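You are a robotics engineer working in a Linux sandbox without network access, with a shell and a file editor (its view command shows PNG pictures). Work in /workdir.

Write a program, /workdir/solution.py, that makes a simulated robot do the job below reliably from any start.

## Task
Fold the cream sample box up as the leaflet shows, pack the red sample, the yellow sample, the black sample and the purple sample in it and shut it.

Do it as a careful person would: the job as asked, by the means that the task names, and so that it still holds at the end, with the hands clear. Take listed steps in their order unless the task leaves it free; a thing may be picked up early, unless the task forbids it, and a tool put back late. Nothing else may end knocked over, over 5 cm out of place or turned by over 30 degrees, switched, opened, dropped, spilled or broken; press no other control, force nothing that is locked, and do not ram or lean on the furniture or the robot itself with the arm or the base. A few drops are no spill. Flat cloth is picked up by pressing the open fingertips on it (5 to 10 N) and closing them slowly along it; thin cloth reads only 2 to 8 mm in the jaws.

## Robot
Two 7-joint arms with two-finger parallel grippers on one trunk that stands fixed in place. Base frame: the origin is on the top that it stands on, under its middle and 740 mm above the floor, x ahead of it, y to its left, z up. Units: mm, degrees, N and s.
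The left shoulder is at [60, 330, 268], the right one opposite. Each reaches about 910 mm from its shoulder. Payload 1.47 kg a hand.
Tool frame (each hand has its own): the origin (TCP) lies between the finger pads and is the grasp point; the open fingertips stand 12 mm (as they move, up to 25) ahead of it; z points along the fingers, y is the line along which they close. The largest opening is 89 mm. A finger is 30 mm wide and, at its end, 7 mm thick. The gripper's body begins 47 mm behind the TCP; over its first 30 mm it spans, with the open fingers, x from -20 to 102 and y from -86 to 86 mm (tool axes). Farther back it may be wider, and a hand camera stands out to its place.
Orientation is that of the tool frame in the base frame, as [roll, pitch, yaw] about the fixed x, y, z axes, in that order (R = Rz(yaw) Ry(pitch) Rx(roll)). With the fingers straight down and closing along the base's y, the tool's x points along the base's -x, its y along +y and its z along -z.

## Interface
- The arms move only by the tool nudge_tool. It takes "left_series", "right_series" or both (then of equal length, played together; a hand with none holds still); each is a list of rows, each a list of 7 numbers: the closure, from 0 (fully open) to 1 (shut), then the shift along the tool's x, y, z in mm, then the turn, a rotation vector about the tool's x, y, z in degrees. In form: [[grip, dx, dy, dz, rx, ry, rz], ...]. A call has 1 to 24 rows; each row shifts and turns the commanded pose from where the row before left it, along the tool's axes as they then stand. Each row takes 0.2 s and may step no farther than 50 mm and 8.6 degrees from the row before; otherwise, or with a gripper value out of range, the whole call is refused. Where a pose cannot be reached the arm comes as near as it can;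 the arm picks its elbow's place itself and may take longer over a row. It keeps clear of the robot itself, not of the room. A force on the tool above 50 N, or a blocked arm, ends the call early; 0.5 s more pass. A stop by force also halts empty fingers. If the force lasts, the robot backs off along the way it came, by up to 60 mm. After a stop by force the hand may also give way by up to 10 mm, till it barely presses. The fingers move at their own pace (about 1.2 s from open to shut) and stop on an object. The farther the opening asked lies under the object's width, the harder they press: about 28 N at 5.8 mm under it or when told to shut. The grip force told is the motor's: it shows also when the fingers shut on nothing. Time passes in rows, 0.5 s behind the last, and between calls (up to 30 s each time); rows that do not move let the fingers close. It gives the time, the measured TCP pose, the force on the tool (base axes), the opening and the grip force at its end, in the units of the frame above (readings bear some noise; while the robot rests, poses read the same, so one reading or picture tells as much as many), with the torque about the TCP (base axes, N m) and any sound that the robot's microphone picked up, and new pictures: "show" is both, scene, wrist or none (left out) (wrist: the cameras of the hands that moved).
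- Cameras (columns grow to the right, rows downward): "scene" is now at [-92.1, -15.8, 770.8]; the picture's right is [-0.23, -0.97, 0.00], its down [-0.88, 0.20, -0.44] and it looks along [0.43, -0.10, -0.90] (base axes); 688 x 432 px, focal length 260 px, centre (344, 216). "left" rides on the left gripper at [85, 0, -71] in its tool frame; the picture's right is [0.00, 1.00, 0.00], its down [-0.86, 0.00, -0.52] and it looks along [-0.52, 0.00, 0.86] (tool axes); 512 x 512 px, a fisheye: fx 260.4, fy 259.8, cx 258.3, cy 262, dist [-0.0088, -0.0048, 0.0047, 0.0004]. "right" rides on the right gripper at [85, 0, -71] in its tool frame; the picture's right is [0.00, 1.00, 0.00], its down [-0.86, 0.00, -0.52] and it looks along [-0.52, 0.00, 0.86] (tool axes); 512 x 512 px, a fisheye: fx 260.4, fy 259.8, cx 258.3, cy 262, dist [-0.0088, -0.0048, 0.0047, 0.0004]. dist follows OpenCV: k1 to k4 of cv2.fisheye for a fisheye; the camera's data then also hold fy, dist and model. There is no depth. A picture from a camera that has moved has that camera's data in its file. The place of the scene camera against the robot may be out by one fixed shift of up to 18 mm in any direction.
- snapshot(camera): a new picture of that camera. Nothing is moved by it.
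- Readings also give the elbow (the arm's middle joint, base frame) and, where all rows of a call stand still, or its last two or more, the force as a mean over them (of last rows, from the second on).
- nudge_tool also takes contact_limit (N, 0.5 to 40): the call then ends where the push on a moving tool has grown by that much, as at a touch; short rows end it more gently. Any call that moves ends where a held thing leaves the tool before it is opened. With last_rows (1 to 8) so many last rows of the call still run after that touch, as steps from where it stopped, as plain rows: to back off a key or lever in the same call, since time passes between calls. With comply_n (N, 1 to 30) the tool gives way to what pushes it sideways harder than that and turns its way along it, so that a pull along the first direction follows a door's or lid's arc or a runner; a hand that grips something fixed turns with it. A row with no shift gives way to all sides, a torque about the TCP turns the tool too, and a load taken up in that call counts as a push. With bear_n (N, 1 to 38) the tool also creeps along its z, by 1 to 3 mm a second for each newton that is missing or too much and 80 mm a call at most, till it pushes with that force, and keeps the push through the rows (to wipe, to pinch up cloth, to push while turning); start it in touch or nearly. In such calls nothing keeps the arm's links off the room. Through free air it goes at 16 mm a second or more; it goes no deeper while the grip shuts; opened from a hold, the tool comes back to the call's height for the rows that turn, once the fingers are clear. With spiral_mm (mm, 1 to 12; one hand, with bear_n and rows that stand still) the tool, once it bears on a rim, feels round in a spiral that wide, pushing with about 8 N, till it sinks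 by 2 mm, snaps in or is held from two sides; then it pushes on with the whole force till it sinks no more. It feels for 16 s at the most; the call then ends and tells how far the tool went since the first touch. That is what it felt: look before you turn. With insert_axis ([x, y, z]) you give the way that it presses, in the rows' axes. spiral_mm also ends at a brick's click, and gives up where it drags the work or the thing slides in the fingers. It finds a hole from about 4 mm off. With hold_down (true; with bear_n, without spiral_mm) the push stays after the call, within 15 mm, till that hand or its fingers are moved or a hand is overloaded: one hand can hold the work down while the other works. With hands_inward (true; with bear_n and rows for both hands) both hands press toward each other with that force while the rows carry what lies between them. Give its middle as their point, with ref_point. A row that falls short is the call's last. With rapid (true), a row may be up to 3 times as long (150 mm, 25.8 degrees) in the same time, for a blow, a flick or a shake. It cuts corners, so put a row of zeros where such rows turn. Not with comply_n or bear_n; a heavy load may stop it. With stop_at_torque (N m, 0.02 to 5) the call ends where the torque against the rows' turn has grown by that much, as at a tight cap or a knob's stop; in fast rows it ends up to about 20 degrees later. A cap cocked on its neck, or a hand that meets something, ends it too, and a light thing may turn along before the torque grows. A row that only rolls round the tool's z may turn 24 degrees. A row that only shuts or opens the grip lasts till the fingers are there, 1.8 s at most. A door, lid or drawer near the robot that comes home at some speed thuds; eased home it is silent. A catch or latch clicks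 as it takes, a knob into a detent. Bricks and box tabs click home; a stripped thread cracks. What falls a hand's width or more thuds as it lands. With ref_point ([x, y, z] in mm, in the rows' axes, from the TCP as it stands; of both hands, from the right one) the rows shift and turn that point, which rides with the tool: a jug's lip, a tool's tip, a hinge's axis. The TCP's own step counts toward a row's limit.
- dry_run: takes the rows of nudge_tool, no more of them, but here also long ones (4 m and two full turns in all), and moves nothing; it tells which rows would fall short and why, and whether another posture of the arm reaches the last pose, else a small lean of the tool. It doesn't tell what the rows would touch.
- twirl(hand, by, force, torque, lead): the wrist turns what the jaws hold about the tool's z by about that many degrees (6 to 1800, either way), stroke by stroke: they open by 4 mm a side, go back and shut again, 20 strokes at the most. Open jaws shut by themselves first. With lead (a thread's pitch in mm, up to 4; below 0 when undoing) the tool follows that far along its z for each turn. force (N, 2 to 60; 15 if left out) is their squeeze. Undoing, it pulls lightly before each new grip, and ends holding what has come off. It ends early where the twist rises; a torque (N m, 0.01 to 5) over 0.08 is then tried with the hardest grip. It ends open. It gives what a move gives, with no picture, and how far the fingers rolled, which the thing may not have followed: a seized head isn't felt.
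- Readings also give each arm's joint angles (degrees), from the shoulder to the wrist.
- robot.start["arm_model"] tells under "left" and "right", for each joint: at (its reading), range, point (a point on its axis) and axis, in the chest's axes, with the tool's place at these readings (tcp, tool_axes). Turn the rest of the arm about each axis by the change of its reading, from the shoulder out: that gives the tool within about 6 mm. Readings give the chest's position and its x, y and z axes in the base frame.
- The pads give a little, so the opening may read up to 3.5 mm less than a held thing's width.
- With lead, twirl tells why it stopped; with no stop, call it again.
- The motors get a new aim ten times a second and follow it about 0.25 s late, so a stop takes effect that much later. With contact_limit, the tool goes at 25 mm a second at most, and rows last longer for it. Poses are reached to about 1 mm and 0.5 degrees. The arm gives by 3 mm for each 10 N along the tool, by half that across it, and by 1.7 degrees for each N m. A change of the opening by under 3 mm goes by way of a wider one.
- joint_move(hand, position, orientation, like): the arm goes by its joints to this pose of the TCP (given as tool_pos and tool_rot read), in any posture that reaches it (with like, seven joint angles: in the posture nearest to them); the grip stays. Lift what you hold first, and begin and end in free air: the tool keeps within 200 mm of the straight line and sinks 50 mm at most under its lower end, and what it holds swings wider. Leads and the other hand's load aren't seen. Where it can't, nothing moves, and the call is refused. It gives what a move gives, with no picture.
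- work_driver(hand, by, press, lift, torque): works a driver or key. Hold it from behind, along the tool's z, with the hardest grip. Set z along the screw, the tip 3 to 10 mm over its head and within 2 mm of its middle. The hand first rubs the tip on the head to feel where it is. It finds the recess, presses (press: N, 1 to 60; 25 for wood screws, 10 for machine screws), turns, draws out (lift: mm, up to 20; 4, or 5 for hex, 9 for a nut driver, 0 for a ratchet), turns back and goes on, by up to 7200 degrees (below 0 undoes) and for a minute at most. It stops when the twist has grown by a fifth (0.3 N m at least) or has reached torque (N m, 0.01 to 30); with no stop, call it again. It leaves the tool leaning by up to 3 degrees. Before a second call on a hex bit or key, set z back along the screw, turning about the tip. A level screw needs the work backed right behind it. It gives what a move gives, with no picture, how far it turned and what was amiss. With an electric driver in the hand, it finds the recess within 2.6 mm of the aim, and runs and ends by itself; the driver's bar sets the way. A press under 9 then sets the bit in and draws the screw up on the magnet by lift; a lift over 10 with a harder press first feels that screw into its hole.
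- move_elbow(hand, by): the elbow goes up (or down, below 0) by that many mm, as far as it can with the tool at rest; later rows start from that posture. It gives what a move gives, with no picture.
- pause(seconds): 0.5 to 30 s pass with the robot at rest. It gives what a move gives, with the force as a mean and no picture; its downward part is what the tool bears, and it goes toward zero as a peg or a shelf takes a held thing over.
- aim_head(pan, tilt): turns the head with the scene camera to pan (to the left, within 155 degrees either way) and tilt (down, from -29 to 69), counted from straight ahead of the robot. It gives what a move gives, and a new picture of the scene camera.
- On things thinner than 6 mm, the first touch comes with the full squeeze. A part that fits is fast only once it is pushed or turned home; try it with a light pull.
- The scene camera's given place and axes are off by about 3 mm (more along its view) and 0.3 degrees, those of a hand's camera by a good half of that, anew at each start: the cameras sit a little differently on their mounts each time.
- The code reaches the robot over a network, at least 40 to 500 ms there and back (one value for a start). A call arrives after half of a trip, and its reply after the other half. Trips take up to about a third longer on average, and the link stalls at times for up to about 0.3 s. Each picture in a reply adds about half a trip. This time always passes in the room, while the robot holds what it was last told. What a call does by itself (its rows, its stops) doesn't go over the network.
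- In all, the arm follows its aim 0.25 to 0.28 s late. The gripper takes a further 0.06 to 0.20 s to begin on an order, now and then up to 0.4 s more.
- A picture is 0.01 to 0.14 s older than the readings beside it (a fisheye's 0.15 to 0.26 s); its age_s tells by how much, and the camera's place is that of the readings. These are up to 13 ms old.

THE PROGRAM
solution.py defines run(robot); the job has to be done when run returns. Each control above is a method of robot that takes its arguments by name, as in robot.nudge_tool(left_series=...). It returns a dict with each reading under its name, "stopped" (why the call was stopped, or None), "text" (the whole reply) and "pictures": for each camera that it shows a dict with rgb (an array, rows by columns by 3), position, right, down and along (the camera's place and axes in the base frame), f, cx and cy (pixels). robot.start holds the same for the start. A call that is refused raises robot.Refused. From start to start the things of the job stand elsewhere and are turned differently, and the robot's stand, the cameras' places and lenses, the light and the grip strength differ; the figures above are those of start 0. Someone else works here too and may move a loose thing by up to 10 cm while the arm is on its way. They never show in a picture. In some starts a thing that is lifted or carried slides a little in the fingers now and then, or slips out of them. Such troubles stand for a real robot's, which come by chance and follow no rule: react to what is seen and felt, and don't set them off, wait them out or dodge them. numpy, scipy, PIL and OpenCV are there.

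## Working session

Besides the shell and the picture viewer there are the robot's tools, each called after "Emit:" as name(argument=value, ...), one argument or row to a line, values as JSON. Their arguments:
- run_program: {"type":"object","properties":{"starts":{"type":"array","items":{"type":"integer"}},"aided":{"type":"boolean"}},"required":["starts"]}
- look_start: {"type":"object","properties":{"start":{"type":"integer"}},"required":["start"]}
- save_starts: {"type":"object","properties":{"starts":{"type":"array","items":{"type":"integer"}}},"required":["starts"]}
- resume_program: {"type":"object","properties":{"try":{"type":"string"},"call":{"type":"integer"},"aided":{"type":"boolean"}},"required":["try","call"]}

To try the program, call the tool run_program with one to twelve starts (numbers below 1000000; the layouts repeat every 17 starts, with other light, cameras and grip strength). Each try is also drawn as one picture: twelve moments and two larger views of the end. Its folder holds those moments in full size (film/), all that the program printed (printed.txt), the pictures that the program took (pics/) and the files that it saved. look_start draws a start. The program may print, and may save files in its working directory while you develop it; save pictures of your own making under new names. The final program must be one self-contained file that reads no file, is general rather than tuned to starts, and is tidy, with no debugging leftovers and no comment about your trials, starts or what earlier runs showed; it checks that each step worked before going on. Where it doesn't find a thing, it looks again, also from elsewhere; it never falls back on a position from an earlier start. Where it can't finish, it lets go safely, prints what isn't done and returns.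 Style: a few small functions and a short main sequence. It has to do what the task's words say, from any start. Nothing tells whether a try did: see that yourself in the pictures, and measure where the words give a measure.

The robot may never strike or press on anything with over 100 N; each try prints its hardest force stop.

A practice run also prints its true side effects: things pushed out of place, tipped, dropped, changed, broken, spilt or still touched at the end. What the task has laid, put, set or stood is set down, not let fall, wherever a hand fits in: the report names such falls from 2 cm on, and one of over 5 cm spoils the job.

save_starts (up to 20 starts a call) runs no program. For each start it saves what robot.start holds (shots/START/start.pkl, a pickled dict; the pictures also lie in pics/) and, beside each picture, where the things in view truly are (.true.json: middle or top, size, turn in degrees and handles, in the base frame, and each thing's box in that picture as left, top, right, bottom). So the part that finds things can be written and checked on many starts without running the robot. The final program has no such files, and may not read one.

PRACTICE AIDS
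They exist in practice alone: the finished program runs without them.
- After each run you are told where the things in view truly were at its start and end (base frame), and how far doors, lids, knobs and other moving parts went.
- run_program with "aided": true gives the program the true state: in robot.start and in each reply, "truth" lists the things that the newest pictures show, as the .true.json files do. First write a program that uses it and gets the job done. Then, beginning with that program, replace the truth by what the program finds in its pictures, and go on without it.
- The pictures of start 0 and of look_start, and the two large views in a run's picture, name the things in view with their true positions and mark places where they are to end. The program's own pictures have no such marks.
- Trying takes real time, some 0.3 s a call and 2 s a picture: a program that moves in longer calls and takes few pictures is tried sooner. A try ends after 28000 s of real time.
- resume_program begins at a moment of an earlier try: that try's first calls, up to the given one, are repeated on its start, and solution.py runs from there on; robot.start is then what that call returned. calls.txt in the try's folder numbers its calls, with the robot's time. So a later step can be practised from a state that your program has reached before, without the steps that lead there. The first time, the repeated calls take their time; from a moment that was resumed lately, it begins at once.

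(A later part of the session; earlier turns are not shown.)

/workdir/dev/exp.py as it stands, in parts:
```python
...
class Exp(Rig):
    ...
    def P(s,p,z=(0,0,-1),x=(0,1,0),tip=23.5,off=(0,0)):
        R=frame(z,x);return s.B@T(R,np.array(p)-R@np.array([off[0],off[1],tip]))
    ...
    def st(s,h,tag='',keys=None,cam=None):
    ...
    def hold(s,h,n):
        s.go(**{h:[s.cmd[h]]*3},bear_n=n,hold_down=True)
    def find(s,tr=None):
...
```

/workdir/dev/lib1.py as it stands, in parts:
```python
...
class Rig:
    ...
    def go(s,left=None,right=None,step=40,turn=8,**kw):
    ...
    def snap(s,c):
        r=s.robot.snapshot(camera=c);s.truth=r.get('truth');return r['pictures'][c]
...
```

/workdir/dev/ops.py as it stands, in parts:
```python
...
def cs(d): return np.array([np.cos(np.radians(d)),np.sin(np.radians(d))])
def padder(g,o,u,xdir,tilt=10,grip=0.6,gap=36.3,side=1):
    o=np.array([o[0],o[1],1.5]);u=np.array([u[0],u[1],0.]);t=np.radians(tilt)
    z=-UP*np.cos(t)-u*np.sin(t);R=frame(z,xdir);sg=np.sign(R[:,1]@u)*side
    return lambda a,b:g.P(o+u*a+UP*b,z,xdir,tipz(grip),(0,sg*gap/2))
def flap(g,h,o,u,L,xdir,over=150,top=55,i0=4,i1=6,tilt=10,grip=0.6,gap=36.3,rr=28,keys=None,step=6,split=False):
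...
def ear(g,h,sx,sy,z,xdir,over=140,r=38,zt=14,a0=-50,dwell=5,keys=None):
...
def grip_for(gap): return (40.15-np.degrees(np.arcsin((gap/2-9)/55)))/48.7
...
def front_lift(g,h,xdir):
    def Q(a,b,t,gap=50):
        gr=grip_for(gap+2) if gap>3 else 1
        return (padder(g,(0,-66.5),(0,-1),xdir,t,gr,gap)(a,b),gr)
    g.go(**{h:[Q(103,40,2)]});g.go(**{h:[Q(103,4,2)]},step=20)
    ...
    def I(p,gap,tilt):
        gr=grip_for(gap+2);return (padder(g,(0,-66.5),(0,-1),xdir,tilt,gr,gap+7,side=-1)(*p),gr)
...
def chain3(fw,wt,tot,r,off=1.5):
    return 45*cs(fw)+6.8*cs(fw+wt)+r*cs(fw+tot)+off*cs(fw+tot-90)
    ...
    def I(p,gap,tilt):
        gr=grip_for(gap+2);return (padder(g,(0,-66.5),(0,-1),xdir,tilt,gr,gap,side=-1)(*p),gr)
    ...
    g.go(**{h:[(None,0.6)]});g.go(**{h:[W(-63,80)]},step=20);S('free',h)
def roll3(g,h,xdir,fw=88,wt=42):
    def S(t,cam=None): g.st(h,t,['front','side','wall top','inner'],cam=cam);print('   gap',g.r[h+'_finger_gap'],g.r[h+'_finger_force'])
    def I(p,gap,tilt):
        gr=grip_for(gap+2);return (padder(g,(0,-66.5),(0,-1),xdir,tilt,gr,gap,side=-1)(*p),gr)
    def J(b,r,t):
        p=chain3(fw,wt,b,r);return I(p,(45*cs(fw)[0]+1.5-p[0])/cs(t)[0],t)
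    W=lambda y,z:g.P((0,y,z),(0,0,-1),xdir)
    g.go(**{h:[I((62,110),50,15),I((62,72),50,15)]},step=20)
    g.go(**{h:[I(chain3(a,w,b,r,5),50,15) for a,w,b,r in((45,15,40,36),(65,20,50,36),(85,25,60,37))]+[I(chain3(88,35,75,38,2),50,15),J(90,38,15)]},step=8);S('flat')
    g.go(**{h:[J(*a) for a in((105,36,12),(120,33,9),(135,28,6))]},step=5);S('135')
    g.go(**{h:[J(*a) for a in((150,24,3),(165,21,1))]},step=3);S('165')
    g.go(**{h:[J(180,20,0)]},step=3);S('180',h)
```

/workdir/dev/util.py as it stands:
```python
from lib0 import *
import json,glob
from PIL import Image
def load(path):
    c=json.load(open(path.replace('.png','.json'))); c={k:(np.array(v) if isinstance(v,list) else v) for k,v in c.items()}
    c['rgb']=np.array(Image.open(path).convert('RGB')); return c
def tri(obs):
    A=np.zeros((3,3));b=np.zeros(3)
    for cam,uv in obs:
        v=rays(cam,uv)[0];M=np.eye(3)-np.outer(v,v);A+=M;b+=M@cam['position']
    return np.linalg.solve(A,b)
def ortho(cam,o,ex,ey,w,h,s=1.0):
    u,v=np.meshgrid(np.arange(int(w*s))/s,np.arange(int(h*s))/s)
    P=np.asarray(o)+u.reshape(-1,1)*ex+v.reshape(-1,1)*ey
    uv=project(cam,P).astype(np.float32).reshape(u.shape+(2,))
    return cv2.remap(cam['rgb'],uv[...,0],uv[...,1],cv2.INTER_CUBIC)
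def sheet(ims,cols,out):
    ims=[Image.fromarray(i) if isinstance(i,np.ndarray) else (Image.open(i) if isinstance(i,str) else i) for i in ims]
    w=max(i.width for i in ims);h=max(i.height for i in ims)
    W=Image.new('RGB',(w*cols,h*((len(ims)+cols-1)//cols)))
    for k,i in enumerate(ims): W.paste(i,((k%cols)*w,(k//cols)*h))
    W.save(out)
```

Emit:
resume_program(
  try="029_start7",
  call=121,
  aided=true,
)

```text
start 7: the program ran to its end; ended at 278 s after 26 calls; force stops 0; side effects: sample box is still touched; sample box inner is still touched; picture: runs/037_start7/film.png
truly, at the start (base frame, mm): cream sample box middle [163.0, 130.0, 2.0], turned -98.0 degrees; red sample middle [189.0, -238.0, 18.0], turned -11.0 degrees; cream sample box inside top [165.0, 130.0, 3.0], turned -98.0 degrees; yellow sample middle [264.0, -252.0, 18.0], turned -11.0 degrees; black sample middle [203.0, -163.0, 18.0], turned -11.0 degrees; purple sample middle [278.0, -177.0, 18.0], turned -11.0 degrees; blue work t-shirt middle [592.0, -533.0, 48.0], its own corners (two of the hem, then the upper outer ends) [[498.0, -541.0, 8.0], [602.0, -513.0, 6.0], [512.0, -662.0, 16.0], [523.0, -473.0, 5.0]], the middle of its top edge [703.0, -565.0, 8.0], 12% lying open; cream sample box lid flap middle [413.0, 94.0, 2.0], turned to 0.0 degrees (shut 90.0, open 0.0); cream sample box right lid wing middle [324.0, 8.0, 2.0], turned to 0.0 degrees (shut 90.0, open 0.0); cream sample box lid middle [335.0, 106.0, 2.0], turned to -0.0 degrees (shut 90.0, open 0.0); white laundry tub middle [600.0, -555.0, 45.0], turned -90.0 degrees; cream sample box left lid wing middle [351.0, 203.0, 2.0], turned to 0.0 degrees (shut 90.0, open 0.0); cream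 sample box right back ear middle [236.0, 10.0, 2.0], turned to 0.0 degrees (shut 90.0, open 0.0); cream sample box back wall middle [252.0, 118.0, 2.0], turned to -0.0 degrees (shut 90.0, open 0.0); cream sample box left back ear middle [266.0, 225.0, 2.0], turned to 0.0 degrees (shut 90.0, open 0.0); folded blue work t-shirt middle [189.0, -564.0, 29.0], turned -89.0 degrees
truly, at the end (base frame, mm): cream sample box middle [302.0, 66.0, 1.0], turned -95.0 degrees; red sample middle [189.0, -238.0, 18.0], turned -11.0 degrees; cream sample box inside top [304.0, 66.0, 3.0], turned -95.0 degrees; yellow sample middle [264.0, -252.0, 18.0], turned -11.0 degrees; black sample middle [203.0, -163.0, 18.0], turned -11.0 degrees; purple sample middle [278.0, -177.0, 18.0], turned -11.0 degrees; cream sample box inner wall middle [228.0, 72.0, 73.0], turned to 18.0 degrees (shut 90.0, open 0.0); cream sample box wall top middle [223.0, 72.0, 48.0], turned to 9.8 degrees (shut 90.0, open 0.0); cream sample box back wall middle [391.0, 59.0, 2.0], turned to 0.6 degrees (shut 90.0, open 0.0); cream sample box front wall middle [230.0, 72.0, 23.0], turned to 74.2 degrees (shut 90.0, open 0.0); cream sample box right front ear middle [233.0, 11.0, 26.0], turned to 87.4 degrees (shut 90.0, open 0.0); cream sample box left front ear middle [242.0, 133.0, 28.0], turned to 86.3 degrees (shut 90.0, open 0.0); cream sample box right side middle [295.0, -22.0, 24.0], turned to 85.6 degrees (shut 90.0, open 0.0); cream sample box left side middle [310.0, 155.0, 24.0], turned to 81.3 degrees (shut 90.0, open 0.0); cream sample box right back ear middle [380.0, -41.0, 23.0], turned to -28.3 degrees (shut 90.0, open 0.0); cream sample box left back ear middle [395.0, 161.0, 22.0],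 turned to -30.7 degrees (shut 90.0, open 0.0)
truly, parts that move: cream sample box lid flap turns from 90 (shut) to 0 (open) degrees: 0 at the start, 0 to 0 on the way, 0 at the end; cream sample box right lid wing turns from 90 (shut) to 0 (open) degrees: 0 at the start, 0 to 0 on the way, 0 at the end; cream sample box lid turns from 90 (shut) to 0 (open) degrees: -0 at the start, -0.3 to -0 on the way, -0.3 at the end; cream sample box left lid wing turns from 90 (shut) to 0 (open) degrees: 0 at the start, 0 to 0 on the way, 0 at the end; cream sample box right back ear turns from 90 (shut) to 0 (open) degrees: 0 at the start, -28.4 to 0 on the way, -28.3 at the end; cream sample box back wall turns from 90 (shut) to 0 (open) degrees: -0 at the start, -0 to 0.8 on the way, 0.6 at the end; cream sample box left back ear turns from 90 (shut) to 0 (open) degrees: 0 at the start, -30.8 to 0 on the way, -30.7 at the end; cream sample box inner wall turns from 90 (shut) to 0 (open) degrees: 21.2 at the start, 12.3 to 22.7 on the way, 18 at the end
ear r [-53.5 -66.5  46.5] e [-1.3  1.4  4.5] F [2.5 0.4 9.7] fw=34.5 iw=21.1 lfe=82.3 ls=87.6 rfe=81.2 rs=85.0 wt=13.5 
   gap 0.0 16.4
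off r [-52.6 -67.6  65.2] e [0. 0. 0.] F [-0.3 -0.  -0.5] fw=34.6 iw=21.1 lfe=81.2 ls=86.9 rs=85.0 wt=13.5 
   gap 0.0 16.3
ear r [ 49.4 -66.4  45.8] e [-2.6  1.5  3.8] F [ 0.4 -0.4  6.7] fw=25.9 iw=21.1 lfe=79.1 ls=86.9 rfe=81.9 rs=88.8 wt=13.5 
   gap 0.0 16.7
off r [ 51.5 -67.7  64.8] e [0. 0. 0.] F [-0.5 -0.2  0.2] fw=34.1 iw=21.1 lfe=79.4 ls=85.7 rfe=82.6 rs=87.9 wt=13.5 
   gap 0.0 16.3
flat r [ -1.2 -47.4  48.1] e [-1.4  0.2 -0. ] F [ 0.7 -2.8  1. ] fw=80.1 iw=22.7 lfe=87.6 ls=81.6 rfe=88.3 rs=85.6 wt=13.6 
   gap 56.9 2.5
135 r [ -2.8 -56.4  34.2] e [-2.8 -0.2  0.8] F [-0.9 -3.5  0.3] fw=87.1 iw=19.5 lfe=89.0 ls=81.6 rfe=89.2 rs=85.6 wt=10.1 
   gap 26.9 1.3
165 r [ -2.  -63.4  33.5] e [-2.  -0.4  0.1] F [-1.9 -2.5  0.1] fw=87.1 iw=15.4 lfe=89.0 ls=81.6 rfe=89.2 rs=85.6 wt=8.0 
   gap 13.8 1.0
180 r [ -1.1 -66.1  33.3] e [-1.1 -0.4  0.2] F [-0.8 -2.   0.5] fw=87.1 iw=12.7 lfe=89.0 ls=81.6 rfe=89.2 rs=85.6 wt=6.3 
   gap 8.4 2.1
down1 r [ -1.1 -66.   27.3] e [0. 0. 0.] F [ 0.1 -1.5 -0.6] fw=87.5 iw=12.5 lfe=89.1 ls=81.6 rfe=89.3 rs=85.6 wt=6.0 stopped in row 5 (right hand): the held thing left the tool; the commanded pose is now the
   gap 7.7 1.3
down2 r [ -2.5 -64.5  24.4] e [-2.4  0.   5.4] F [-0.6 -2.9  6.1] fw=88.9 iw=12.3 lfe=89.4 ls=81.6 rfe=89.5 rs=85.6 wt=5.5 
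   gap 8.4 2.3
down3 r [ -3.1 -63.6  23.9] e [-2.8  1.  10.9] F [ 7.8 -5.4 21.7] fw=89.2 iw=13.0 lfe=89.4 ls=81.6 rfe=89.5 rs=85.6 wt=5.5 
   gap 9.3 4.6
hard r [ -3.1 -65.4  24.4] e [-2.9 -0.7 11.4] F [ 9.9 -7.4 20.7] fw=90.0 iw=13.1 lfe=89.6 ls=81.6 rfe=89.6 rs=85.6 wt=1.8 
   gap 5.8 18.9
down4 r [ -3.4 -65.4  24.4] e [-3.2 -0.7 16.4] F [13.  -8.4 34.9] fw=90.3 iw=12.9 lfe=89.8 ls=81.6 rfe=89.8 rs=85.6 wt=1.1 
   gap 5.2 19.3
free r [  2.7 -62.2  54.5] e [0. 0. 0.] F [-0.6 -1.8  0.1] fw=74.2 iw=18.0 lfe=86.3 ls=81.3 rfe=87.4 rs=85.6 wt=9.8 
   gap 36.4 0.9
```

```bash
cd /workdir/dev; python3 - <<'E'
s=open('ops.py').read()
s=s.replace("def roll3(g,h,xdir,fw=88,wt=42):","def roll3(g,h,xdir,fw=88,wt=42,x0=0):")
i=s.index("def roll3")
s=s[:i]+s[i:].replace("padder(g,(0,-66.5)","padder(g,(x0,-66.5)").replace("I(chain3(88,35,75,38,2),50,15)","I(chain3(90,35,75,38,2),50,15)")
open('ops.py','w').write(s)
E
cat > t1.py <<'E'
def run(robot):
    g=Exp(robot);g.snap('right');g.find(g.truth);P=g.P;h='right';xdir=(-1,0,0)
    g.grip['right']=grip_for(52)
    def S(t,cam=None,h='right'): g.st(h,t,['front','side','wall top','inner'],cam=cam);print('   gap',g.r['right_finger_gap'],g.r['right_finger_force'])
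    W=lambda y,z,x=58:g.P((x,y,z),(0,0,-1),xdir)
    roll3(g,h,xdir,x0=58)
    g.go(**{h:[W(-64,25)]},step=2);S('down1')
    g.go(**{h:[W(-64,20)]},step=2);S('down2')
    L=lambda x,y,z:g.P((x,y,z),(0.3,0,-1),(0,1,0))
    g.go(left=[P((0,42,70),(0.05,-0.3,-1))]);g.go(left=[L(-70,30,90),L(-70,-55,80),L(-70,-55,58)]);S('over',h='left')
    for z in(50,47,44,41,38):
        g.go(left=[L(-70,-55,z)],step=2);S('press',h='left')
    g.go(left=[L(-70,-55,80)]);S('up',h='left',cam='right')
    g.go(**{h:[(None,0.6)]});g.go(**{h:[W(-64,70)]},step=20);S('free',h)
E
./mk
```

```text
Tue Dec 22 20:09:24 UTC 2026
```

Emit:
resume_program(
  try="029_start7",
  call=121,
  aided=true,
)

```text
start 7: the program ran to its end; ended at 268 s after 21 calls; force stops 0; side effects: none; picture: runs/038_start7/film.png
truly, at the start (base frame, mm): cream sample box middle [163.0, 130.0, 2.0], turned -98.0 degrees; red sample middle [189.0, -238.0, 18.0], turned -11.0 degrees; cream sample box inside top [165.0, 130.0, 3.0], turned -98.0 degrees; yellow sample middle [264.0, -252.0, 18.0], turned -11.0 degrees; black sample middle [203.0, -163.0, 18.0], turned -11.0 degrees; purple sample middle [278.0, -177.0, 18.0], turned -11.0 degrees; blue work t-shirt middle [592.0, -533.0, 48.0], its own corners (two of the hem, then the upper outer ends) [[498.0, -541.0, 8.0], [602.0, -513.0, 6.0], [512.0, -662.0, 16.0], [523.0, -473.0, 5.0]], the middle of its top edge [703.0, -565.0, 8.0], 12% lying open; cream sample box lid flap middle [413.0, 94.0, 2.0], turned to 0.0 degrees (shut 90.0, open 0.0); cream sample box right lid wing middle [324.0, 8.0, 2.0], turned to 0.0 degrees (shut 90.0, open 0.0); cream sample box lid middle [335.0, 106.0, 2.0], turned to -0.0 degrees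 (shut 90.0, open 0.0); white laundry tub middle [600.0, -555.0, 45.0], turned -90.0 degrees; cream sample box left lid wing middle [351.0, 203.0, 2.0], turned to 0.0 degrees (shut 90.0, open 0.0); cream sample box right back ear middle [236.0, 10.0, 2.0], turned to 0.0 degrees (shut 90.0, open 0.0); cream sample box back wall middle [252.0, 118.0, 2.0], turned to -0.0 degrees (shut 90.0, open 0.0); cream sample box left back ear middle [266.0, 225.0, 2.0], turned to 0.0 degrees (shut 90.0, open 0.0); folded blue work t-shirt middle [189.0, -564.0, 29.0], turned -89.0 degrees
truly, at the end (base frame, mm): cream sample box middle [299.0, 57.0, 2.0], turned -92.0 degrees; red sample middle [189.0, -238.0, 18.0], turned -11.0 degrees; cream sample box inside top [301.0, 57.0, 3.0], turned -92.0 degrees; yellow sample middle [264.0, -252.0, 18.0], turned -11.0 degrees; black sample middle [203.0, -163.0, 18.0], turned -11.0 degrees; purple sample middle [278.0, -177.0, 18.0], turned -11.0 degrees; cream sample box right front ear middle [232.0, 0.0, 25.0], turned to 86.1 degrees (shut 90.0, open 0.0); cream sample box inner wall middle [226.0, 59.0, 51.0], turned to 71.0 degrees (shut 90.0, open 0.0); cream sample box wall top middle [205.0, 60.0, 41.0], turned to 37.8 degrees (shut 90.0, open 0.0); cream sample box front wall middle [219.0, 59.0, 19.0], turned to 51.9 degrees (shut 90.0, open 0.0); cream sample box right side middle [297.0, -30.0, 24.0], turned to 88.5 degrees (shut 90.0, open 0.0); cream sample box left front ear middle [235.0, 118.0, 26.0], turned to 84.7 degrees (shut 90.0, open 0.0); cream sample box left side middle [302.0, 145.0, 24.0], turned to 86.7 degrees (shut 90.0, open 0.0); cream sample box left back ear middle [387.0, 155.0, 23.0], turned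 to -30.7 degrees (shut 90.0, open 0.0); cream sample box right back ear middle [382.0, -45.0, 24.0], turned to -28.3 degrees (shut 90.0, open 0.0); cream sample box back wall middle [388.0, 54.0, 2.0], turned to -0.0 degrees (shut 90.0, open 0.0)
truly, parts that move: cream sample box lid flap turns from 90 (shut) to 0 (open) degrees: 0 at the start, 0 to 0 on the way, 0 at the end; cream sample box right lid wing turns from 90 (shut) to 0 (open) degrees: 0 at the start, 0 to 0 on the way, 0 at the end; cream sample box lid turns from 90 (shut) to 0 (open) degrees: -0 at the start, -0.3 to -0 on the way, -0.3 at the end; cream sample box left lid wing turns from 90 (shut) to 0 (open) degrees: 0 at the start, 0 to 0 on the way, 0 at the end; cream sample box right back ear turns from 90 (shut) to 0 (open) degrees: 0 at the start, -28.4 to 0 on the way, -28.3 at the end; cream sample box back wall turns from 90 (shut) to 0 (open) degrees: -0 at the start, -0.4 to 0.8 on the way, -0 at the end; cream sample box left back ear turns from 90 (shut) to 0 (open) degrees: 0 at the start, -30.8 to 0 on the way, -30.7 at the end; cream sample box inner wall turns from 90 (shut) to 0 (open) degrees: 21.2 at the start, 21.2 to 122.5 on the way, 71 at the end
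flat r [ 57.  -47.1  49.5] e [-1.   0.4  1.4] F [ 1.9 -0.6  4. ] fw=90.9 iw=49.3 lfe=93.6 ls=82.8 rfe=93.2 rs=83.4 wt=35.2 
   gap 44.5 0.1
135 r [ 55.8 -53.9  36.7] e [-2.1  2.1  3.3] F [ 1.5 -0.1  7.6] fw=89.9 iw=88.0 lfe=91.9 ls=83.0 rfe=92.1 rs=83.4 wt=35.5 
   gap 28.8 4.8
165 r [ 55.6 -58.   35.9] e [-2.2  4.4  2.5] F [-2.8  7.5  0.1] fw=88.5 iw=102.6 lfe=89.3 ls=83.8 rfe=89.3 rs=83.8 wt=32.9 
   gap 23.5 16.7
180 r [ 55.7 -60.3  35.6] e [-2.2  5.1  2.5] F [0.4 6.5 3.2] fw=89.1 iw=111.8 lfe=89.5 ls=84.9 rfe=89.5 rs=84.9 wt=32.7 
   gap 19.8 17.1
down1 r [ 55.2 -62.6  30.6] e [-2.6  1.4  5.6] F [ 2.4 -4.4 12.7] fw=90.4 iw=122.2 lfe=89.9 ls=87.0 rfe=89.9 rs=87.0 wt=42.8 
   gap 13.4 8.5
down2 r [ 54.4 -63.   26. ] e [-3.4  0.9  6. ] F [ 2.3 -4.  13.4] fw=90.5 iw=122.5 lfe=89.9 ls=87.2 rfe=89.9 rs=87.2 wt=48.1 
   gap 12.2 10.2
over l [-69.9 -55.   60.2] e [-0.1 -0.   2.1] F [-0.2  0.2  8.7] fw=90.5 iw=121.0 lfe=89.9 ls=87.7 rfe=89.9 rs=87.7 wt=55.4 
   gap 10.7 6.3
press l [-68.8 -53.7  55.3] e [0.6 1.2 5.1] F [-2.4 -1.4 14.8] fw=90.6 iw=120.2 lfe=90.0 ls=87.7 rfe=90.0 rs=87.7 wt=57.5 
   gap 10.0 5.1
press l [-68.6 -53.2  53.3] e [0.7 1.6 6.1] F [-4.2 -1.5 19. ] fw=90.5 iw=119.8 lfe=90.0 ls=87.8 rfe=90.0 rs=87.8 wt=58.3 
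   gap 10.0 4.6
press l [-68.1 -53.3  52.6] e [1.2 1.6 8.4] F [-4.9 -2.5 23.7] fw=90.6 iw=119.5 lfe=90.0 ls=87.9 rfe=90.0 rs=87.9 wt=59.2 
   gap 9.7 4.4
press l [-67.9 -53.1  52.1] e [ 1.3  1.8 10.9] F [-6.7 -4.3 29.8] fw=90.5 iw=118.7 lfe=90.0 ls=87.9 rfe=90.0 rs=87.9 wt=60.8 
   gap 9.3 3.6
press l [-67.6 -52.1  50.2] e [ 1.7  2.8 12. ] F [-7.7 -4.8 37.9] fw=90.5 iw=106.4 lfe=90.0 ls=88.5 rfe=90.0 rs=88.5 wt=73.8 
   gap 9.8 3.9
up l [-68.4 -56.4  79.8] e [0. 0. 0.] F [ 0.9 -0.9  0.8] fw=89.9 iw=109.7 lfe=89.6 ls=88.6 rfe=89.6 rs=88.6 wt=70.2 
   gap 9.8 3.9
free r [ 69.4 -65.7  57.7] e [  9.4  -1.2 -12.4] F [  2.    2.3 -22.3] fw=52.0 iw=71.2 lfe=84.9 ls=86.9 rfe=86.2 rs=88.5 wt=37.8 
   gap 35.5 0.1
```

```bash
cd /workdir/dev; python3 - <<'E'
s=open('ops.py').read()
i=s.index("def roll3")
s=s[:i]+s[i:].replace("def roll3(g,h,xdir,fw=88,wt=42,x0=0):","def roll3(g,h,xdir,fw=88,wt=42,x0=0,pre=((45,15,40,36),(65,20,50,36),(85,25,60,37),(89,35,75,38))):").replace("in((45,15,40,36),(65,20,50,36),(85,25,60,37))]+[I(chain3(90,35,75,38,2),50,15),","in pre]+[").replace("I((62,72),50,15)]","I(chain3(*pre[0],12),50,15)]")
open('ops.py','w').write(s)
E
cat > t1.py <<'E'
def run(robot):
    g=Exp(robot);g.snap('right');g.find(g.truth);P=g.P;h='right';xdir=(-1,0,0)
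    g.grip['right']=0.6
    def S(t,cam=None,h='right'): g.st(h,t,['front','side','wall top','inner'],cam=cam);print('   gap',g.r['right_finger_gap'],g.r['right_finger_force'])
    W=lambda y,z,x=0:g.P((x,y,z),(0,0,-1),xdir)
    roll3(g,h,xdir,wt=55,pre=((52,56,88,38),(70,56,88,38),(85,56,88,38)))
    g.go(**{h:[W(-64,25)]},step=2);S('down1')
    g.go(**{h:[W(-64,20)]},step=2);S('down2')
    g.go(**{h:[(None,1)]});S('hard')
    g.go(**{h:[W(-64,15)]},step=2);S('down3',h)
    g.go(**{h:[(None,0.6)]});g.go(**{h:[W(-64,70)]},step=20);S('free',h)
E
./mk
```

```text
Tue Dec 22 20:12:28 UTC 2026
```

Emit:
resume_program(
  try="031_start7",
  call=142,
  aided=true,
)

```text
start 7: the program ran to its end; ended at 289 s after 15 calls; force stops 0; side effects: sample box is still touched; picture: runs/039_start7/film.png
truly, at the start (base frame, mm): cream sample box middle [163.0, 130.0, 2.0], turned -98.0 degrees; red sample middle [189.0, -238.0, 18.0], turned -11.0 degrees; cream sample box inside top [165.0, 130.0, 3.0], turned -98.0 degrees; yellow sample middle [264.0, -252.0, 18.0], turned -11.0 degrees; black sample middle [203.0, -163.0, 18.0], turned -11.0 degrees; purple sample middle [278.0, -177.0, 18.0], turned -11.0 degrees; blue work t-shirt middle [592.0, -533.0, 48.0], its own corners (two of the hem, then the upper outer ends) [[498.0, -541.0, 8.0], [602.0, -513.0, 6.0], [512.0, -662.0, 16.0], [523.0, -473.0, 5.0]], the middle of its top edge [703.0, -565.0, 8.0], 12% lying open; cream sample box lid flap middle [413.0, 94.0, 2.0], turned to 0.0 degrees (shut 90.0, open 0.0); cream sample box right lid wing middle [324.0, 8.0, 2.0], turned to 0.0 degrees (shut 90.0, open 0.0); cream sample box lid middle [335.0, 106.0, 2.0], turned to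 -0.0 degrees (shut 90.0, open 0.0); white laundry tub middle [600.0, -555.0, 45.0], turned -90.0 degrees; cream sample box left lid wing middle [351.0, 203.0, 2.0], turned to 0.0 degrees (shut 90.0, open 0.0); cream sample box right back ear middle [236.0, 10.0, 2.0], turned to 0.0 degrees (shut 90.0, open 0.0); cream sample box back wall middle [252.0, 118.0, 2.0], turned to -0.0 degrees (shut 90.0, open 0.0); cream sample box left back ear middle [266.0, 225.0, 2.0], turned to 0.0 degrees (shut 90.0, open 0.0); folded blue work t-shirt middle [189.0, -564.0, 29.0], turned -89.0 degrees
truly, at the end (base frame, mm): cream sample box middle [302.0, 66.0, 1.0], turned -95.0 degrees; red sample middle [189.0, -238.0, 18.0], turned -11.0 degrees; cream sample box inside top [304.0, 66.0, 3.0], turned -95.0 degrees; yellow sample middle [264.0, -252.0, 18.0], turned -11.0 degrees; black sample middle [203.0, -163.0, 18.0], turned -11.0 degrees; purple sample middle [278.0, -177.0, 18.0], turned -11.0 degrees; cream sample box inner wall middle [228.0, 72.0, 57.0], turned to 33.0 degrees (shut 90.0, open 0.0); cream sample box back wall middle [391.0, 59.0, 2.0], turned to 0.8 degrees (shut 90.0, open 0.0); cream sample box wall top middle [209.0, 74.0, 40.0], turned to 56.6 degrees (shut 90.0, open 0.0); cream sample box front wall middle [222.0, 72.0, 19.0], turned to 52.1 degrees (shut 90.0, open 0.0); cream sample box left front ear middle [241.0, 130.0, 26.0], turned to 84.7 degrees (shut 90.0, open 0.0); cream sample box right front ear middle [233.0, 13.0, 24.0], turned to 87.2 degrees (shut 90.0, open 0.0); cream sample box right side middle [295.0, -20.0, 24.0], turned to 89.9 degrees (shut 90.0, open 0.0); cream sample box left side middle [309.0, 153.0, 24.0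], turned to 86.7 degrees (shut 90.0, open 0.0); cream sample box right back ear middle [379.0, -39.0, 24.0], turned to -28.3 degrees (shut 90.0, open 0.0); cream sample box left back ear middle [395.0, 159.0, 23.0], turned to -30.7 degrees (shut 90.0, open 0.0)
truly, parts that move: cream sample box lid flap turns from 90 (shut) to 0 (open) degrees: 0 at the start, 0 to 0 on the way, 0 at the end; cream sample box right lid wing turns from 90 (shut) to 0 (open) degrees: 0 at the start, 0 to 0 on the way, 0 at the end; cream sample box lid turns from 90 (shut) to 0 (open) degrees: -0 at the start, -0 to -0 on the way, -0 at the end; cream sample box left lid wing turns from 90 (shut) to 0 (open) degrees: 0 at the start, 0 to 0 on the way, 0 at the end; cream sample box right back ear turns from 90 (shut) to 0 (open) degrees: 0 at the start, -28.4 to 0 on the way, -28.3 at the end; cream sample box back wall turns from 90 (shut) to 0 (open) degrees: -0 at the start, -0 to 0.8 on the way, 0.8 at the end; cream sample box left back ear turns from 90 (shut) to 0 (open) degrees: 0 at the start, -30.7 to 0 on the way, -30.7 at the end; cream sample box inner wall turns from 90 (shut) to 0 (open) degrees: 31.9 at the start, 31.9 to 61.2 on the way, 33 at the end
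flat r [ -3.1 -47.1  49. ] e [-3.  -0.2  2.3] F [-0.5 -1.6  3.8] fw=73.3 iw=31.9 lfe=98.0 ls=91.0 rfe=88.7 rs=90.2 wt=81.9 
   gap 46.5 0.9
135 r [ -3.4 -54.   35.2] e [-3.4  1.4  3.1] F [0.5 1.3 6.1] fw=86.4 iw=38.5 lfe=89.3 ls=89.3 rfe=89.4 rs=90.2 wt=87.9 
   gap 31.2 1.4
165 r [ -3.7 -57.4  36.7] e [-3.5  4.7  4.5] F [-1.   6.5  7.5] fw=87.0 iw=51.5 lfe=89.4 ls=89.4 rfe=89.4 rs=90.2 wt=87.4 
   gap 21.8 10.9
180 r [ -3.6 -57.6  37. ] e [-3.4  7.1  5. ] F [0.6 7.3 7.8] fw=86.9 iw=51.2 lfe=89.4 ls=89.4 rfe=89.4 rs=90.2 wt=87.4 
   gap 21.2 13.9
down1 r [ -3.6 -57.1  36.7] e [-3.4  6.7 11.7] F [ 7.   3.5 23.7] fw=87.4 iw=48.0 lfe=89.4 ls=89.5 rfe=89.5 rs=90.2 wt=90.7 
   gap 21.2 13.6
down2 r [ -4.4 -58.1  29. ] e [-4.2  5.5  9. ] F [ 5.3  4.2 19.6] fw=88.3 iw=52.5 lfe=89.5 ls=90.0 rfe=89.5 rs=90.2 wt=97.0 
   gap 28.3 11.9
hard r [ -4.1 -58.3  28.1] e [-4.   5.3  8.1] F [ 4.   3.6 17.6] fw=88.4 iw=54.3 lfe=89.5 ls=90.1 rfe=89.5 rs=90.2 wt=97.0 
   gap 29.2 12.3
down3 r [ -4.5 -59.4  23.2] e [-4.3  4.2  8.2] F [ 2.4  2.5 15.2] fw=88.6 iw=61.2 lfe=89.5 ls=90.1 rfe=89.5 rs=90.2 wt=97.0 
   gap 32.1 10.4
free r [ -1.4 -64.3  69.2] e [0. 0. 0.] F [-0.2 -0.   0.3] fw=52.1 iw=33.0 lfe=84.7 ls=86.7 rfe=87.2 rs=89.9 wt=56.6 
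   gap 36.0 0.1
```

```bash
cd /workdir/runs; for r in 015 016 017 018 019 020 021 022 023; do echo "== $r $(wc -l < ${r}_start7/calls.txt) $(tail -1 ${r}_start7/calls.txt)"; sed -n '/^def run/,$p' ${r}_start7/solution.py; done | cut -c1-260
```

```text
== 015 11 11 24.8 s nudge_tool
def run(robot):
    g=Exp(robot);g.find(robot.start['truth']);P=g.P;k=['box']
    g.r=robot.aim_head(pan=0,tilt=62)
    g.go(left=T(g.cmd['left'][:3,:3],(440,250,330)))
    g.nat('right',P((0,40,100),x=(0,1,0),tip=12))
    g.go(right=[P((0,40,10),x=(0,1,0),tip=12)])
    g.go(right=[g.cmd['right']]*6,bear_n=8);g.st('right','press',k)
    B0=g.B;rel=np.linalg.inv(B0)@g.cmd['right']
    g.B=T(RZ(-90),(335,30,0))
    g.go(right=g.B@rel,step=12,turn=3,bear_n=8);g.st('right','drag',k)
    g.go(right=P((0,40,100),x=(0,1,0),tip=12));g.A('dragged')
    g.go(right=[(P((40,0,100),(-0.3,0,-1),(0,1,0)),1)])
    print(g.find()[:2,3],g.r['right_joint angles'])
    g.nat('left',P((-150,0,100),(0.3,0,-1),(0,1,0)))
    g.go(left=[(None,1)])
== 016 20 20 39.6 s snapshot
def run(robot):
    g=Exp(robot);g.snap('scene');g.find(g.truth);P=g.P
    g.go(right=[P((15,0,30),(-0.2,0,-1)),P((15,0,4),(-0.2,0,-1))]);g.hold('right',20)
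    Q=flap(g,'left',(-86.5,0),(-1,0),45,(0,1,0),keys=['box','left side'])
    g.st('right')
    g.go(left=[Q(0,30),Q(25,35),Q(25,90)]);g.A('after','left')
== 017 22 22 40.7 s snapshot
def run(robot):
    g=Exp(robot);g.snap('scene');g.find(g.truth);P=g.P
    g.go(right=[P((65,0,30),(-0.2,0,-1)),P((65,0,4),(-0.2,0,-1))]);g.hold('right',15)
    Q=flap(g,'left',(-86.5,0),(-1,0),45,(0,1,0),keys=['box','left side'])
    g.st('right',keys=[])
    g.go(left=[Q(0,30),Q(25,35),Q(25,90)]);g.A('after','left')
== 018 43 43 71.9 s snapshot
def run(robot):
    g=Exp(robot);g.snap('left');g.find(g.truth);P=g.P
    g.grip['left']=0.6
    g.go(right=[P((65,0,4),(-0.2,0,-1))]);g.hold('right',15)
    Q=padder(g,(-86.5,0),(-1,0),(0,1,0));rr=30
    A=lambda a:Q(*(rr*cs(a)+1.5*cs(a-90)))
    g.go(left=[Q(25,35)])
    for over,dw in((140,0),(140,4),(155,0),(170,0)):
        g.go(left=[A(a) for a in np.linspace(90,over,6)],step=8)
        if dw:g.r=robot.pause(seconds=dw)
        g.st('left','max',['left side'],cam='left')
        g.go(left=[A(120),A(90),Q(22,32)],step=15);g.st('left','rest',['left side'],cam='left')
== 019 71 71 145.7 s snapshot
def run(robot):
    g=Exp(robot);g.snap('left');g.find(g.truth);P=g.P
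    g.grip['left']=0.6
    g.go(left=[P((-92,0,80),(0.2,0,-1))],right=[P((65,0,30),(-0.2,0,-1))])
    g.go(left=[(P((-58,0,80),(0.2,0,-1)),1),P((-58,0,4),(0.2,0,-1))],right=[P((120,0,50),(-0.2,0,-1))]);g.hold('left',15)
    Q=flap(g,'right',(86.5,0),(1,0),45,(0,1,0),over=0,keys=['box','right side'],tilt=7);rr=30
    A=lambda a:Q(*(rr*cs(a)+1.5*cs(a-90)))
    g.go(right=[Q(1.5,30)],step=6)
    for over,dw in((122,0),(122,4),(122,12),(122,25)):
        g.go(right=[A(a) for a in np.linspace(90,over,4)],step=8)
        if dw:g.r=robot.pause(seconds=dw)
        g.st('right','max',['right side','right front'],cam='right')
        g.go(right=[A(90),Q(26,26)],step=15);g.st('right','rest',['right side','right front'],cam='right')
== 020 52 52 84.7 s pause
def run(robot):
    g=Exp(robot);g.snap('left');g.find(g.truth);P=g.P
    g.grip['left']=0.6
    g.go(left=[P((-92,0,80),(0.2,0,-1))],right=[P((65,0,30),(-0.2,0,-1))])
    g.go(left=[(P((-58,0,80),(0.2,0,-1)),1),P((-58,0,4),(0.2,0,-1))],right=[P((120,0,50),(-0.2,0,-1))]);g.hold('left',15)
    Q=flap(g,'right',(86.5,0),(1,0),45,(0,1,0),over=0,keys=['box','right side'],tilt=7);rr=30
    g.r=g.robot.pause(seconds=1);g.st('right')
== 021 71 71 146.6 s snapshot
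def run(robot):
    g=Exp(robot);g.snap('left');g.find(g.truth);P=g.P
    g.grip['left']=0.6
    g.go(left=[P((-92,0,80),(0.2,0,-1))],right=[P((65,0,40),(-0.2,0,-1))])
    g.go(left=[(P((-58,0,80),(0.2,0,-1)),1),P((-58,0,4),(0.2,0,-1))],right=[P((120,0,50),(-0.2,0,-1))]);g.hold('left',15)
    Q=flap(g,'right',(86.5,0),(1,0),45,(0,1,0),over=0,keys=['box','right side'],tilt=7);rr=30
    A=lambda a:Q(*(rr*cs(a)+1.5*cs(a-90)))
    g.go(right=[Q(1.5,30)],step=6)
    for over,dw in((122,0),(122,4),(122,12),(122,25)):
        g.go(right=[A(a) for a in np.linspace(90,over,4)],step=8)
        if dw:g.r=g.robot.pause(seconds=dw)
        g.st('right','max',['right side','right front'],cam='right')
        g.go(right=[A(90),Q(26,26)],step=15);g.st('right','rest',['right side','right front'],cam='right')
== 022 98 98 201.3 s snapshot
def run(robot):
    g=Exp(robot);g.snap('right');g.find(g.truth);P=g.P
    g.grip['right']=0.6
    Q=padder(g,(86.5,0),(1,0),(0,1,0),tilt=7);rr=34
    A=lambda a:Q(*(rr*cs(a)+1.5*cs(a-90)))
    g.go(right=[Q(26,34)]+[A(a) for a in np.linspace(90,160,8)],step=8);g.r=g.robot.pause(seconds=5)
    g.st('right','max',['right side','right front'],cam='right')
    g.go(right=[A(120),A(90),Q(20,34),Q(20,65)],step=15);g.st('right','rest',['right side','right front'],cam='right')
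    ear(g,'right',1,-1,(-0.2,0,-1),(0,1,0),keys=['box','right side','right front'])
    g.go(left=[P((-58,0,70),(0.2,0,-1))],right=[P((58,10,70),(-0.2,0,-1))])
    g.go(left=[P((-110,-60,70),(0.2,0,-1))],right=[P((58,10,6),(-0.2,0,-1))],step=25);g.hold('right',15)
    ear(g,'left',-1,-1,(0.2,0,-1),(0,1,0),keys=['box','left side','left front'])
== 023 123 123 246.4 s snapshot
def run(robot):
    g=Exp(robot);g.snap('left');g.find(g.truth);P=g.P
    g.go(right=[P((58,10,80),(-0.2,0,-1))])
    g.go(left=[P((-90,-30,80),(0.2,0,-1))],right=[P((90,-120,90),(0,0.12,-1),(-1,1,0)),P((0,-150,60),(0,0.12,-1),(-1,0,0))])
    g.go(left=[P((-50,42,80),(0.1,-0.2,-1)),P((0,42,40),(0.05,-0.2,-1))]);g.go(left=[P((0,42,5),(0.05,-0.2,-1))],step=20);g.hold('left',15)
    front_lift(g,'right',(-1,0,0))
    front_roll(g,'right',(-1,0,0))
```

View /workdir/runs/038_start7/film.png

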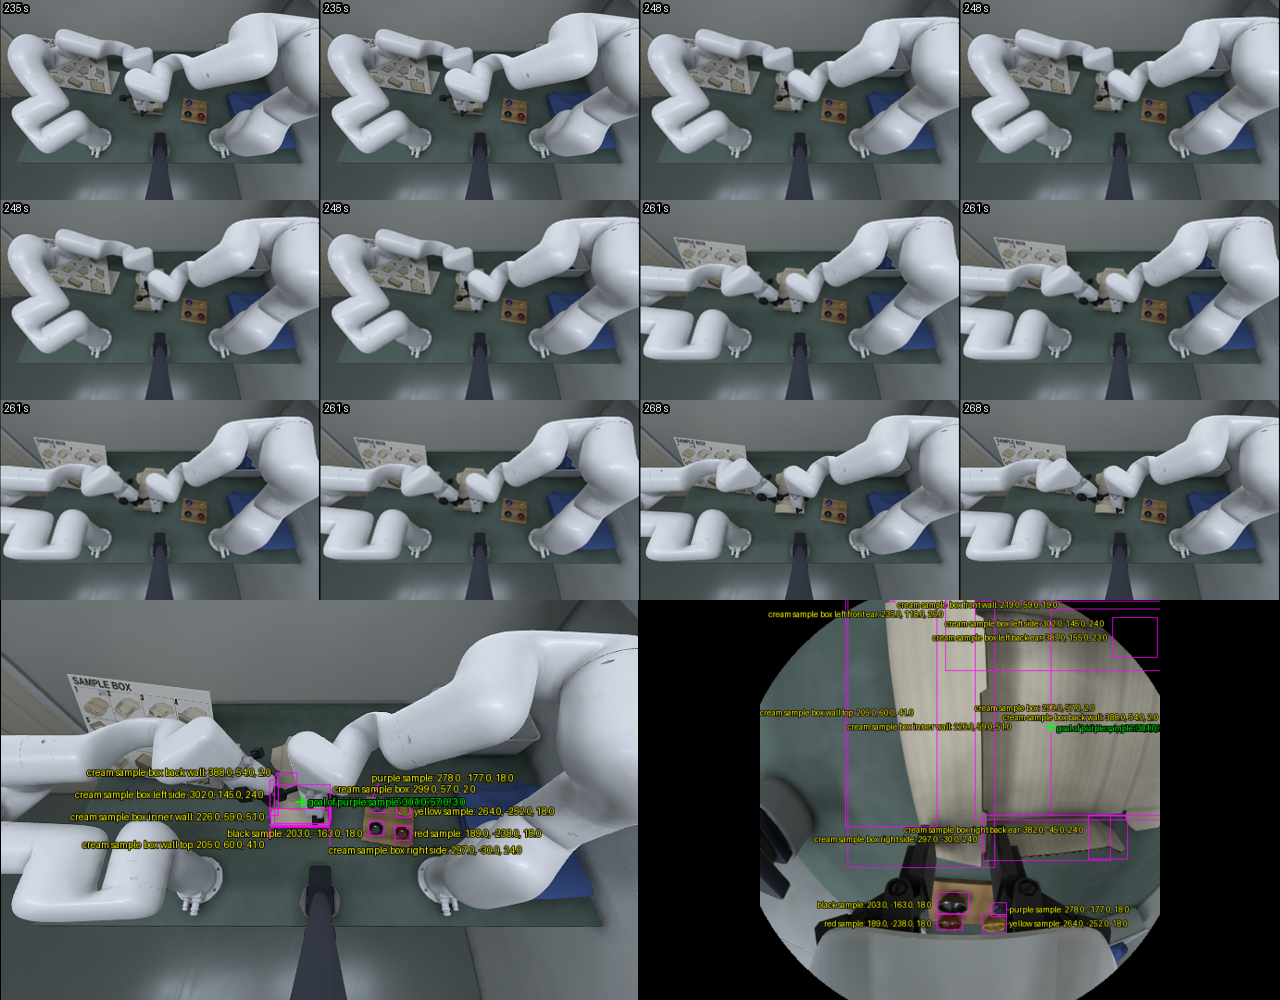

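```bash
cd /workdir/dev
cat > /tmp/o.py <<'E'
import sys; sys.path.insert(0,'/workdir/dev')
from util import *
ims=[]
for s in range(17):
    c=load(f'/workdir/shots/{s}/pics/000_scene.png')
    im=ortho(c,(700,600,0),np.array([0,-1,0.]),np.array([-1,0,0.]),1200,900,0.32).copy()
    im=np.clip(im*(110/np.median(im[im>0]))**0.7,0,255).astype(np.uint8)
    for x in range(0,701,100): cv2.line(im,(0,int((700-x)*.32)),(384,int((700-x)*.32)),(255,255,0) if x==300 else (120,120,160),1)
    for y in range(-600,601,200): cv2.line(im,(int((600-y)*.32),0),(int((600-y)*.32),288),(120,120,160),1)
    cv2.putText(im,str(s),(5,25),0,0.9,(255,0,0),2);ims.append(im)
sheet(ims,4,'/tmp/a.png')
E
python3 /tmp/o.py
```

```text
(no output)
```

View /tmp/a.png

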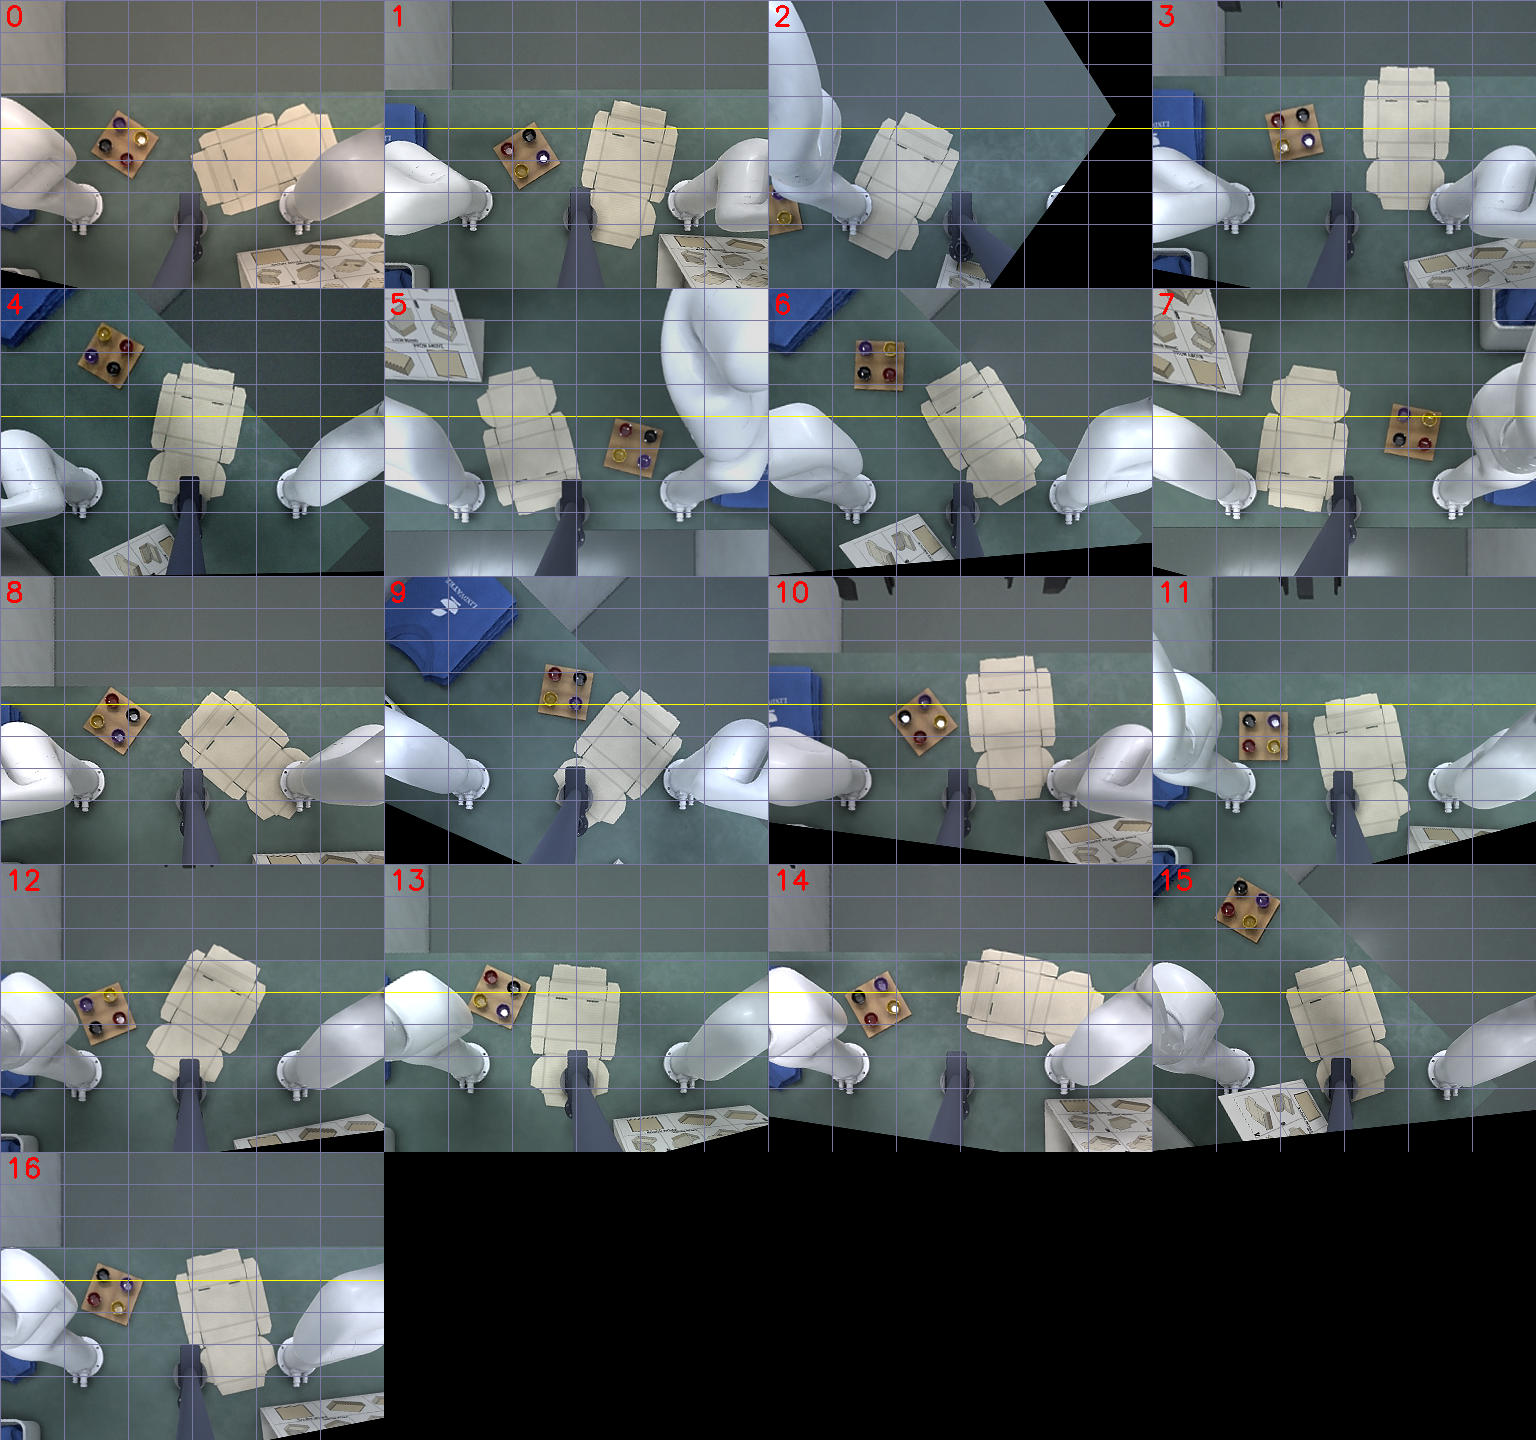

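```bash
cd /workdir/dev; cat >> ops.py <<'E'
def side(g,h,sx,xdir=(0,1,0),n=18):
    k=['left side','left front'] if sx<0 else ['right side','right front']
    Q=flap(g,h,(86.5*sx,0),(sx,0),45,xdir,over=0,keys=k,tilt=7)
    A=lambda a,rr=30:Q(*(rr*cs(a)+1.5*cs(a-90)))
    g.go(**{h:[Q(1.5,30)]+[A(a) for a in(100,112,125,138)]},step=8);g.st(h,'138',k)
    C=lambda a,b:(g.P((sx*(86.5+a),0,b+1.5),(-0.1*sx,0,-1),xdir),1)
    g.go(**{h:[A(115),A(90),Q(15,34),C(22,52),(None,1),C(22,36)]},step=15);g.st(h,'off',k)
    g.go(**{h:[C(*(37*cs(a)+o*cs(a-90))) for a,o in((90,7),(110,6),(130,4),(145,2.5),(160,2))]},step=10);g.st(h,'160',k)
    g.go(**{h:[C(-35,8),C(-35,4)]},step=3);g.st(h,'press',k)
    g.r=g.robot.pause(seconds=4);g.st(h,'max',k,cam=h)
    g.go(**{h:[C(*(37*cs(a)+o*cs(a-90))) for a,o in((150,4),(120,8),(85,9))]+[C(15,70)]},step=20);g.st(h,'rest',k,cam=h)
def nudge_side(g,h,sx,xdir=(0,1,0)):
    k=['left side','left front'] if sx<0 else ['right side','right front']
    C=lambda a,b:(g.P((sx*(86.5+a),0,b+1.5),(-0.1*sx,0,-1),xdir),1)
    g.go(**{h:[C(25,65),C(25,28)]},step=25);g.go(**{h:[C(3,28)]},step=6);g.st(h,'push',k)
    g.go(**{h:[C(20,28),C(20,65)]},step=25);g.st(h,'rest',k,cam=h)
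E
cat > t1.py <<'E'
def run(robot):
    g=Exp(robot);g.snap('scene');g.find(g.truth);P=g.P
    g.go(right=[P((65,0,30),(-0.2,0,-1)),P((65,0,4),(-0.2,0,-1))]);g.hold('right',20)
    side(g,'left',-1)
    g.go(left=[P((-92,0,80),(0.2,0,-1))],right=[P((65,0,40),(-0.2,0,-1))])
    g.go(left=[(P((-58,0,80),(0.2,0,-1)),1),P((-58,0,4),(0.2,0,-1))],right=[P((120,0,50),(-0.2,0,-1))]);g.hold('left',20)
    side(g,'right',1)
    ear(g,'right',1,-1,(-0.2,0,-1),(0,1,0),over=155,dwell=4,keys=['box','right side','right front'])
    nudge_side(g,'right',1)
    g.go(left=[P((-58,0,70),(0.2,0,-1))],right=[P((58,10,70),(-0.2,0,-1))])
    g.go(left=[P((-110,-60,70),(0.2,0,-1))],right=[P((58,10,6),(-0.2,0,-1))],step=25);g.hold('right',15)
    ear(g,'left',-1,-1,(0.2,0,-1),(0,1,0),over=155,dwell=4,keys=['box','left side','left front'])
    nudge_side(g,'left',-1)
E
./mk
```

```text
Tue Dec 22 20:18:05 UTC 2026
```

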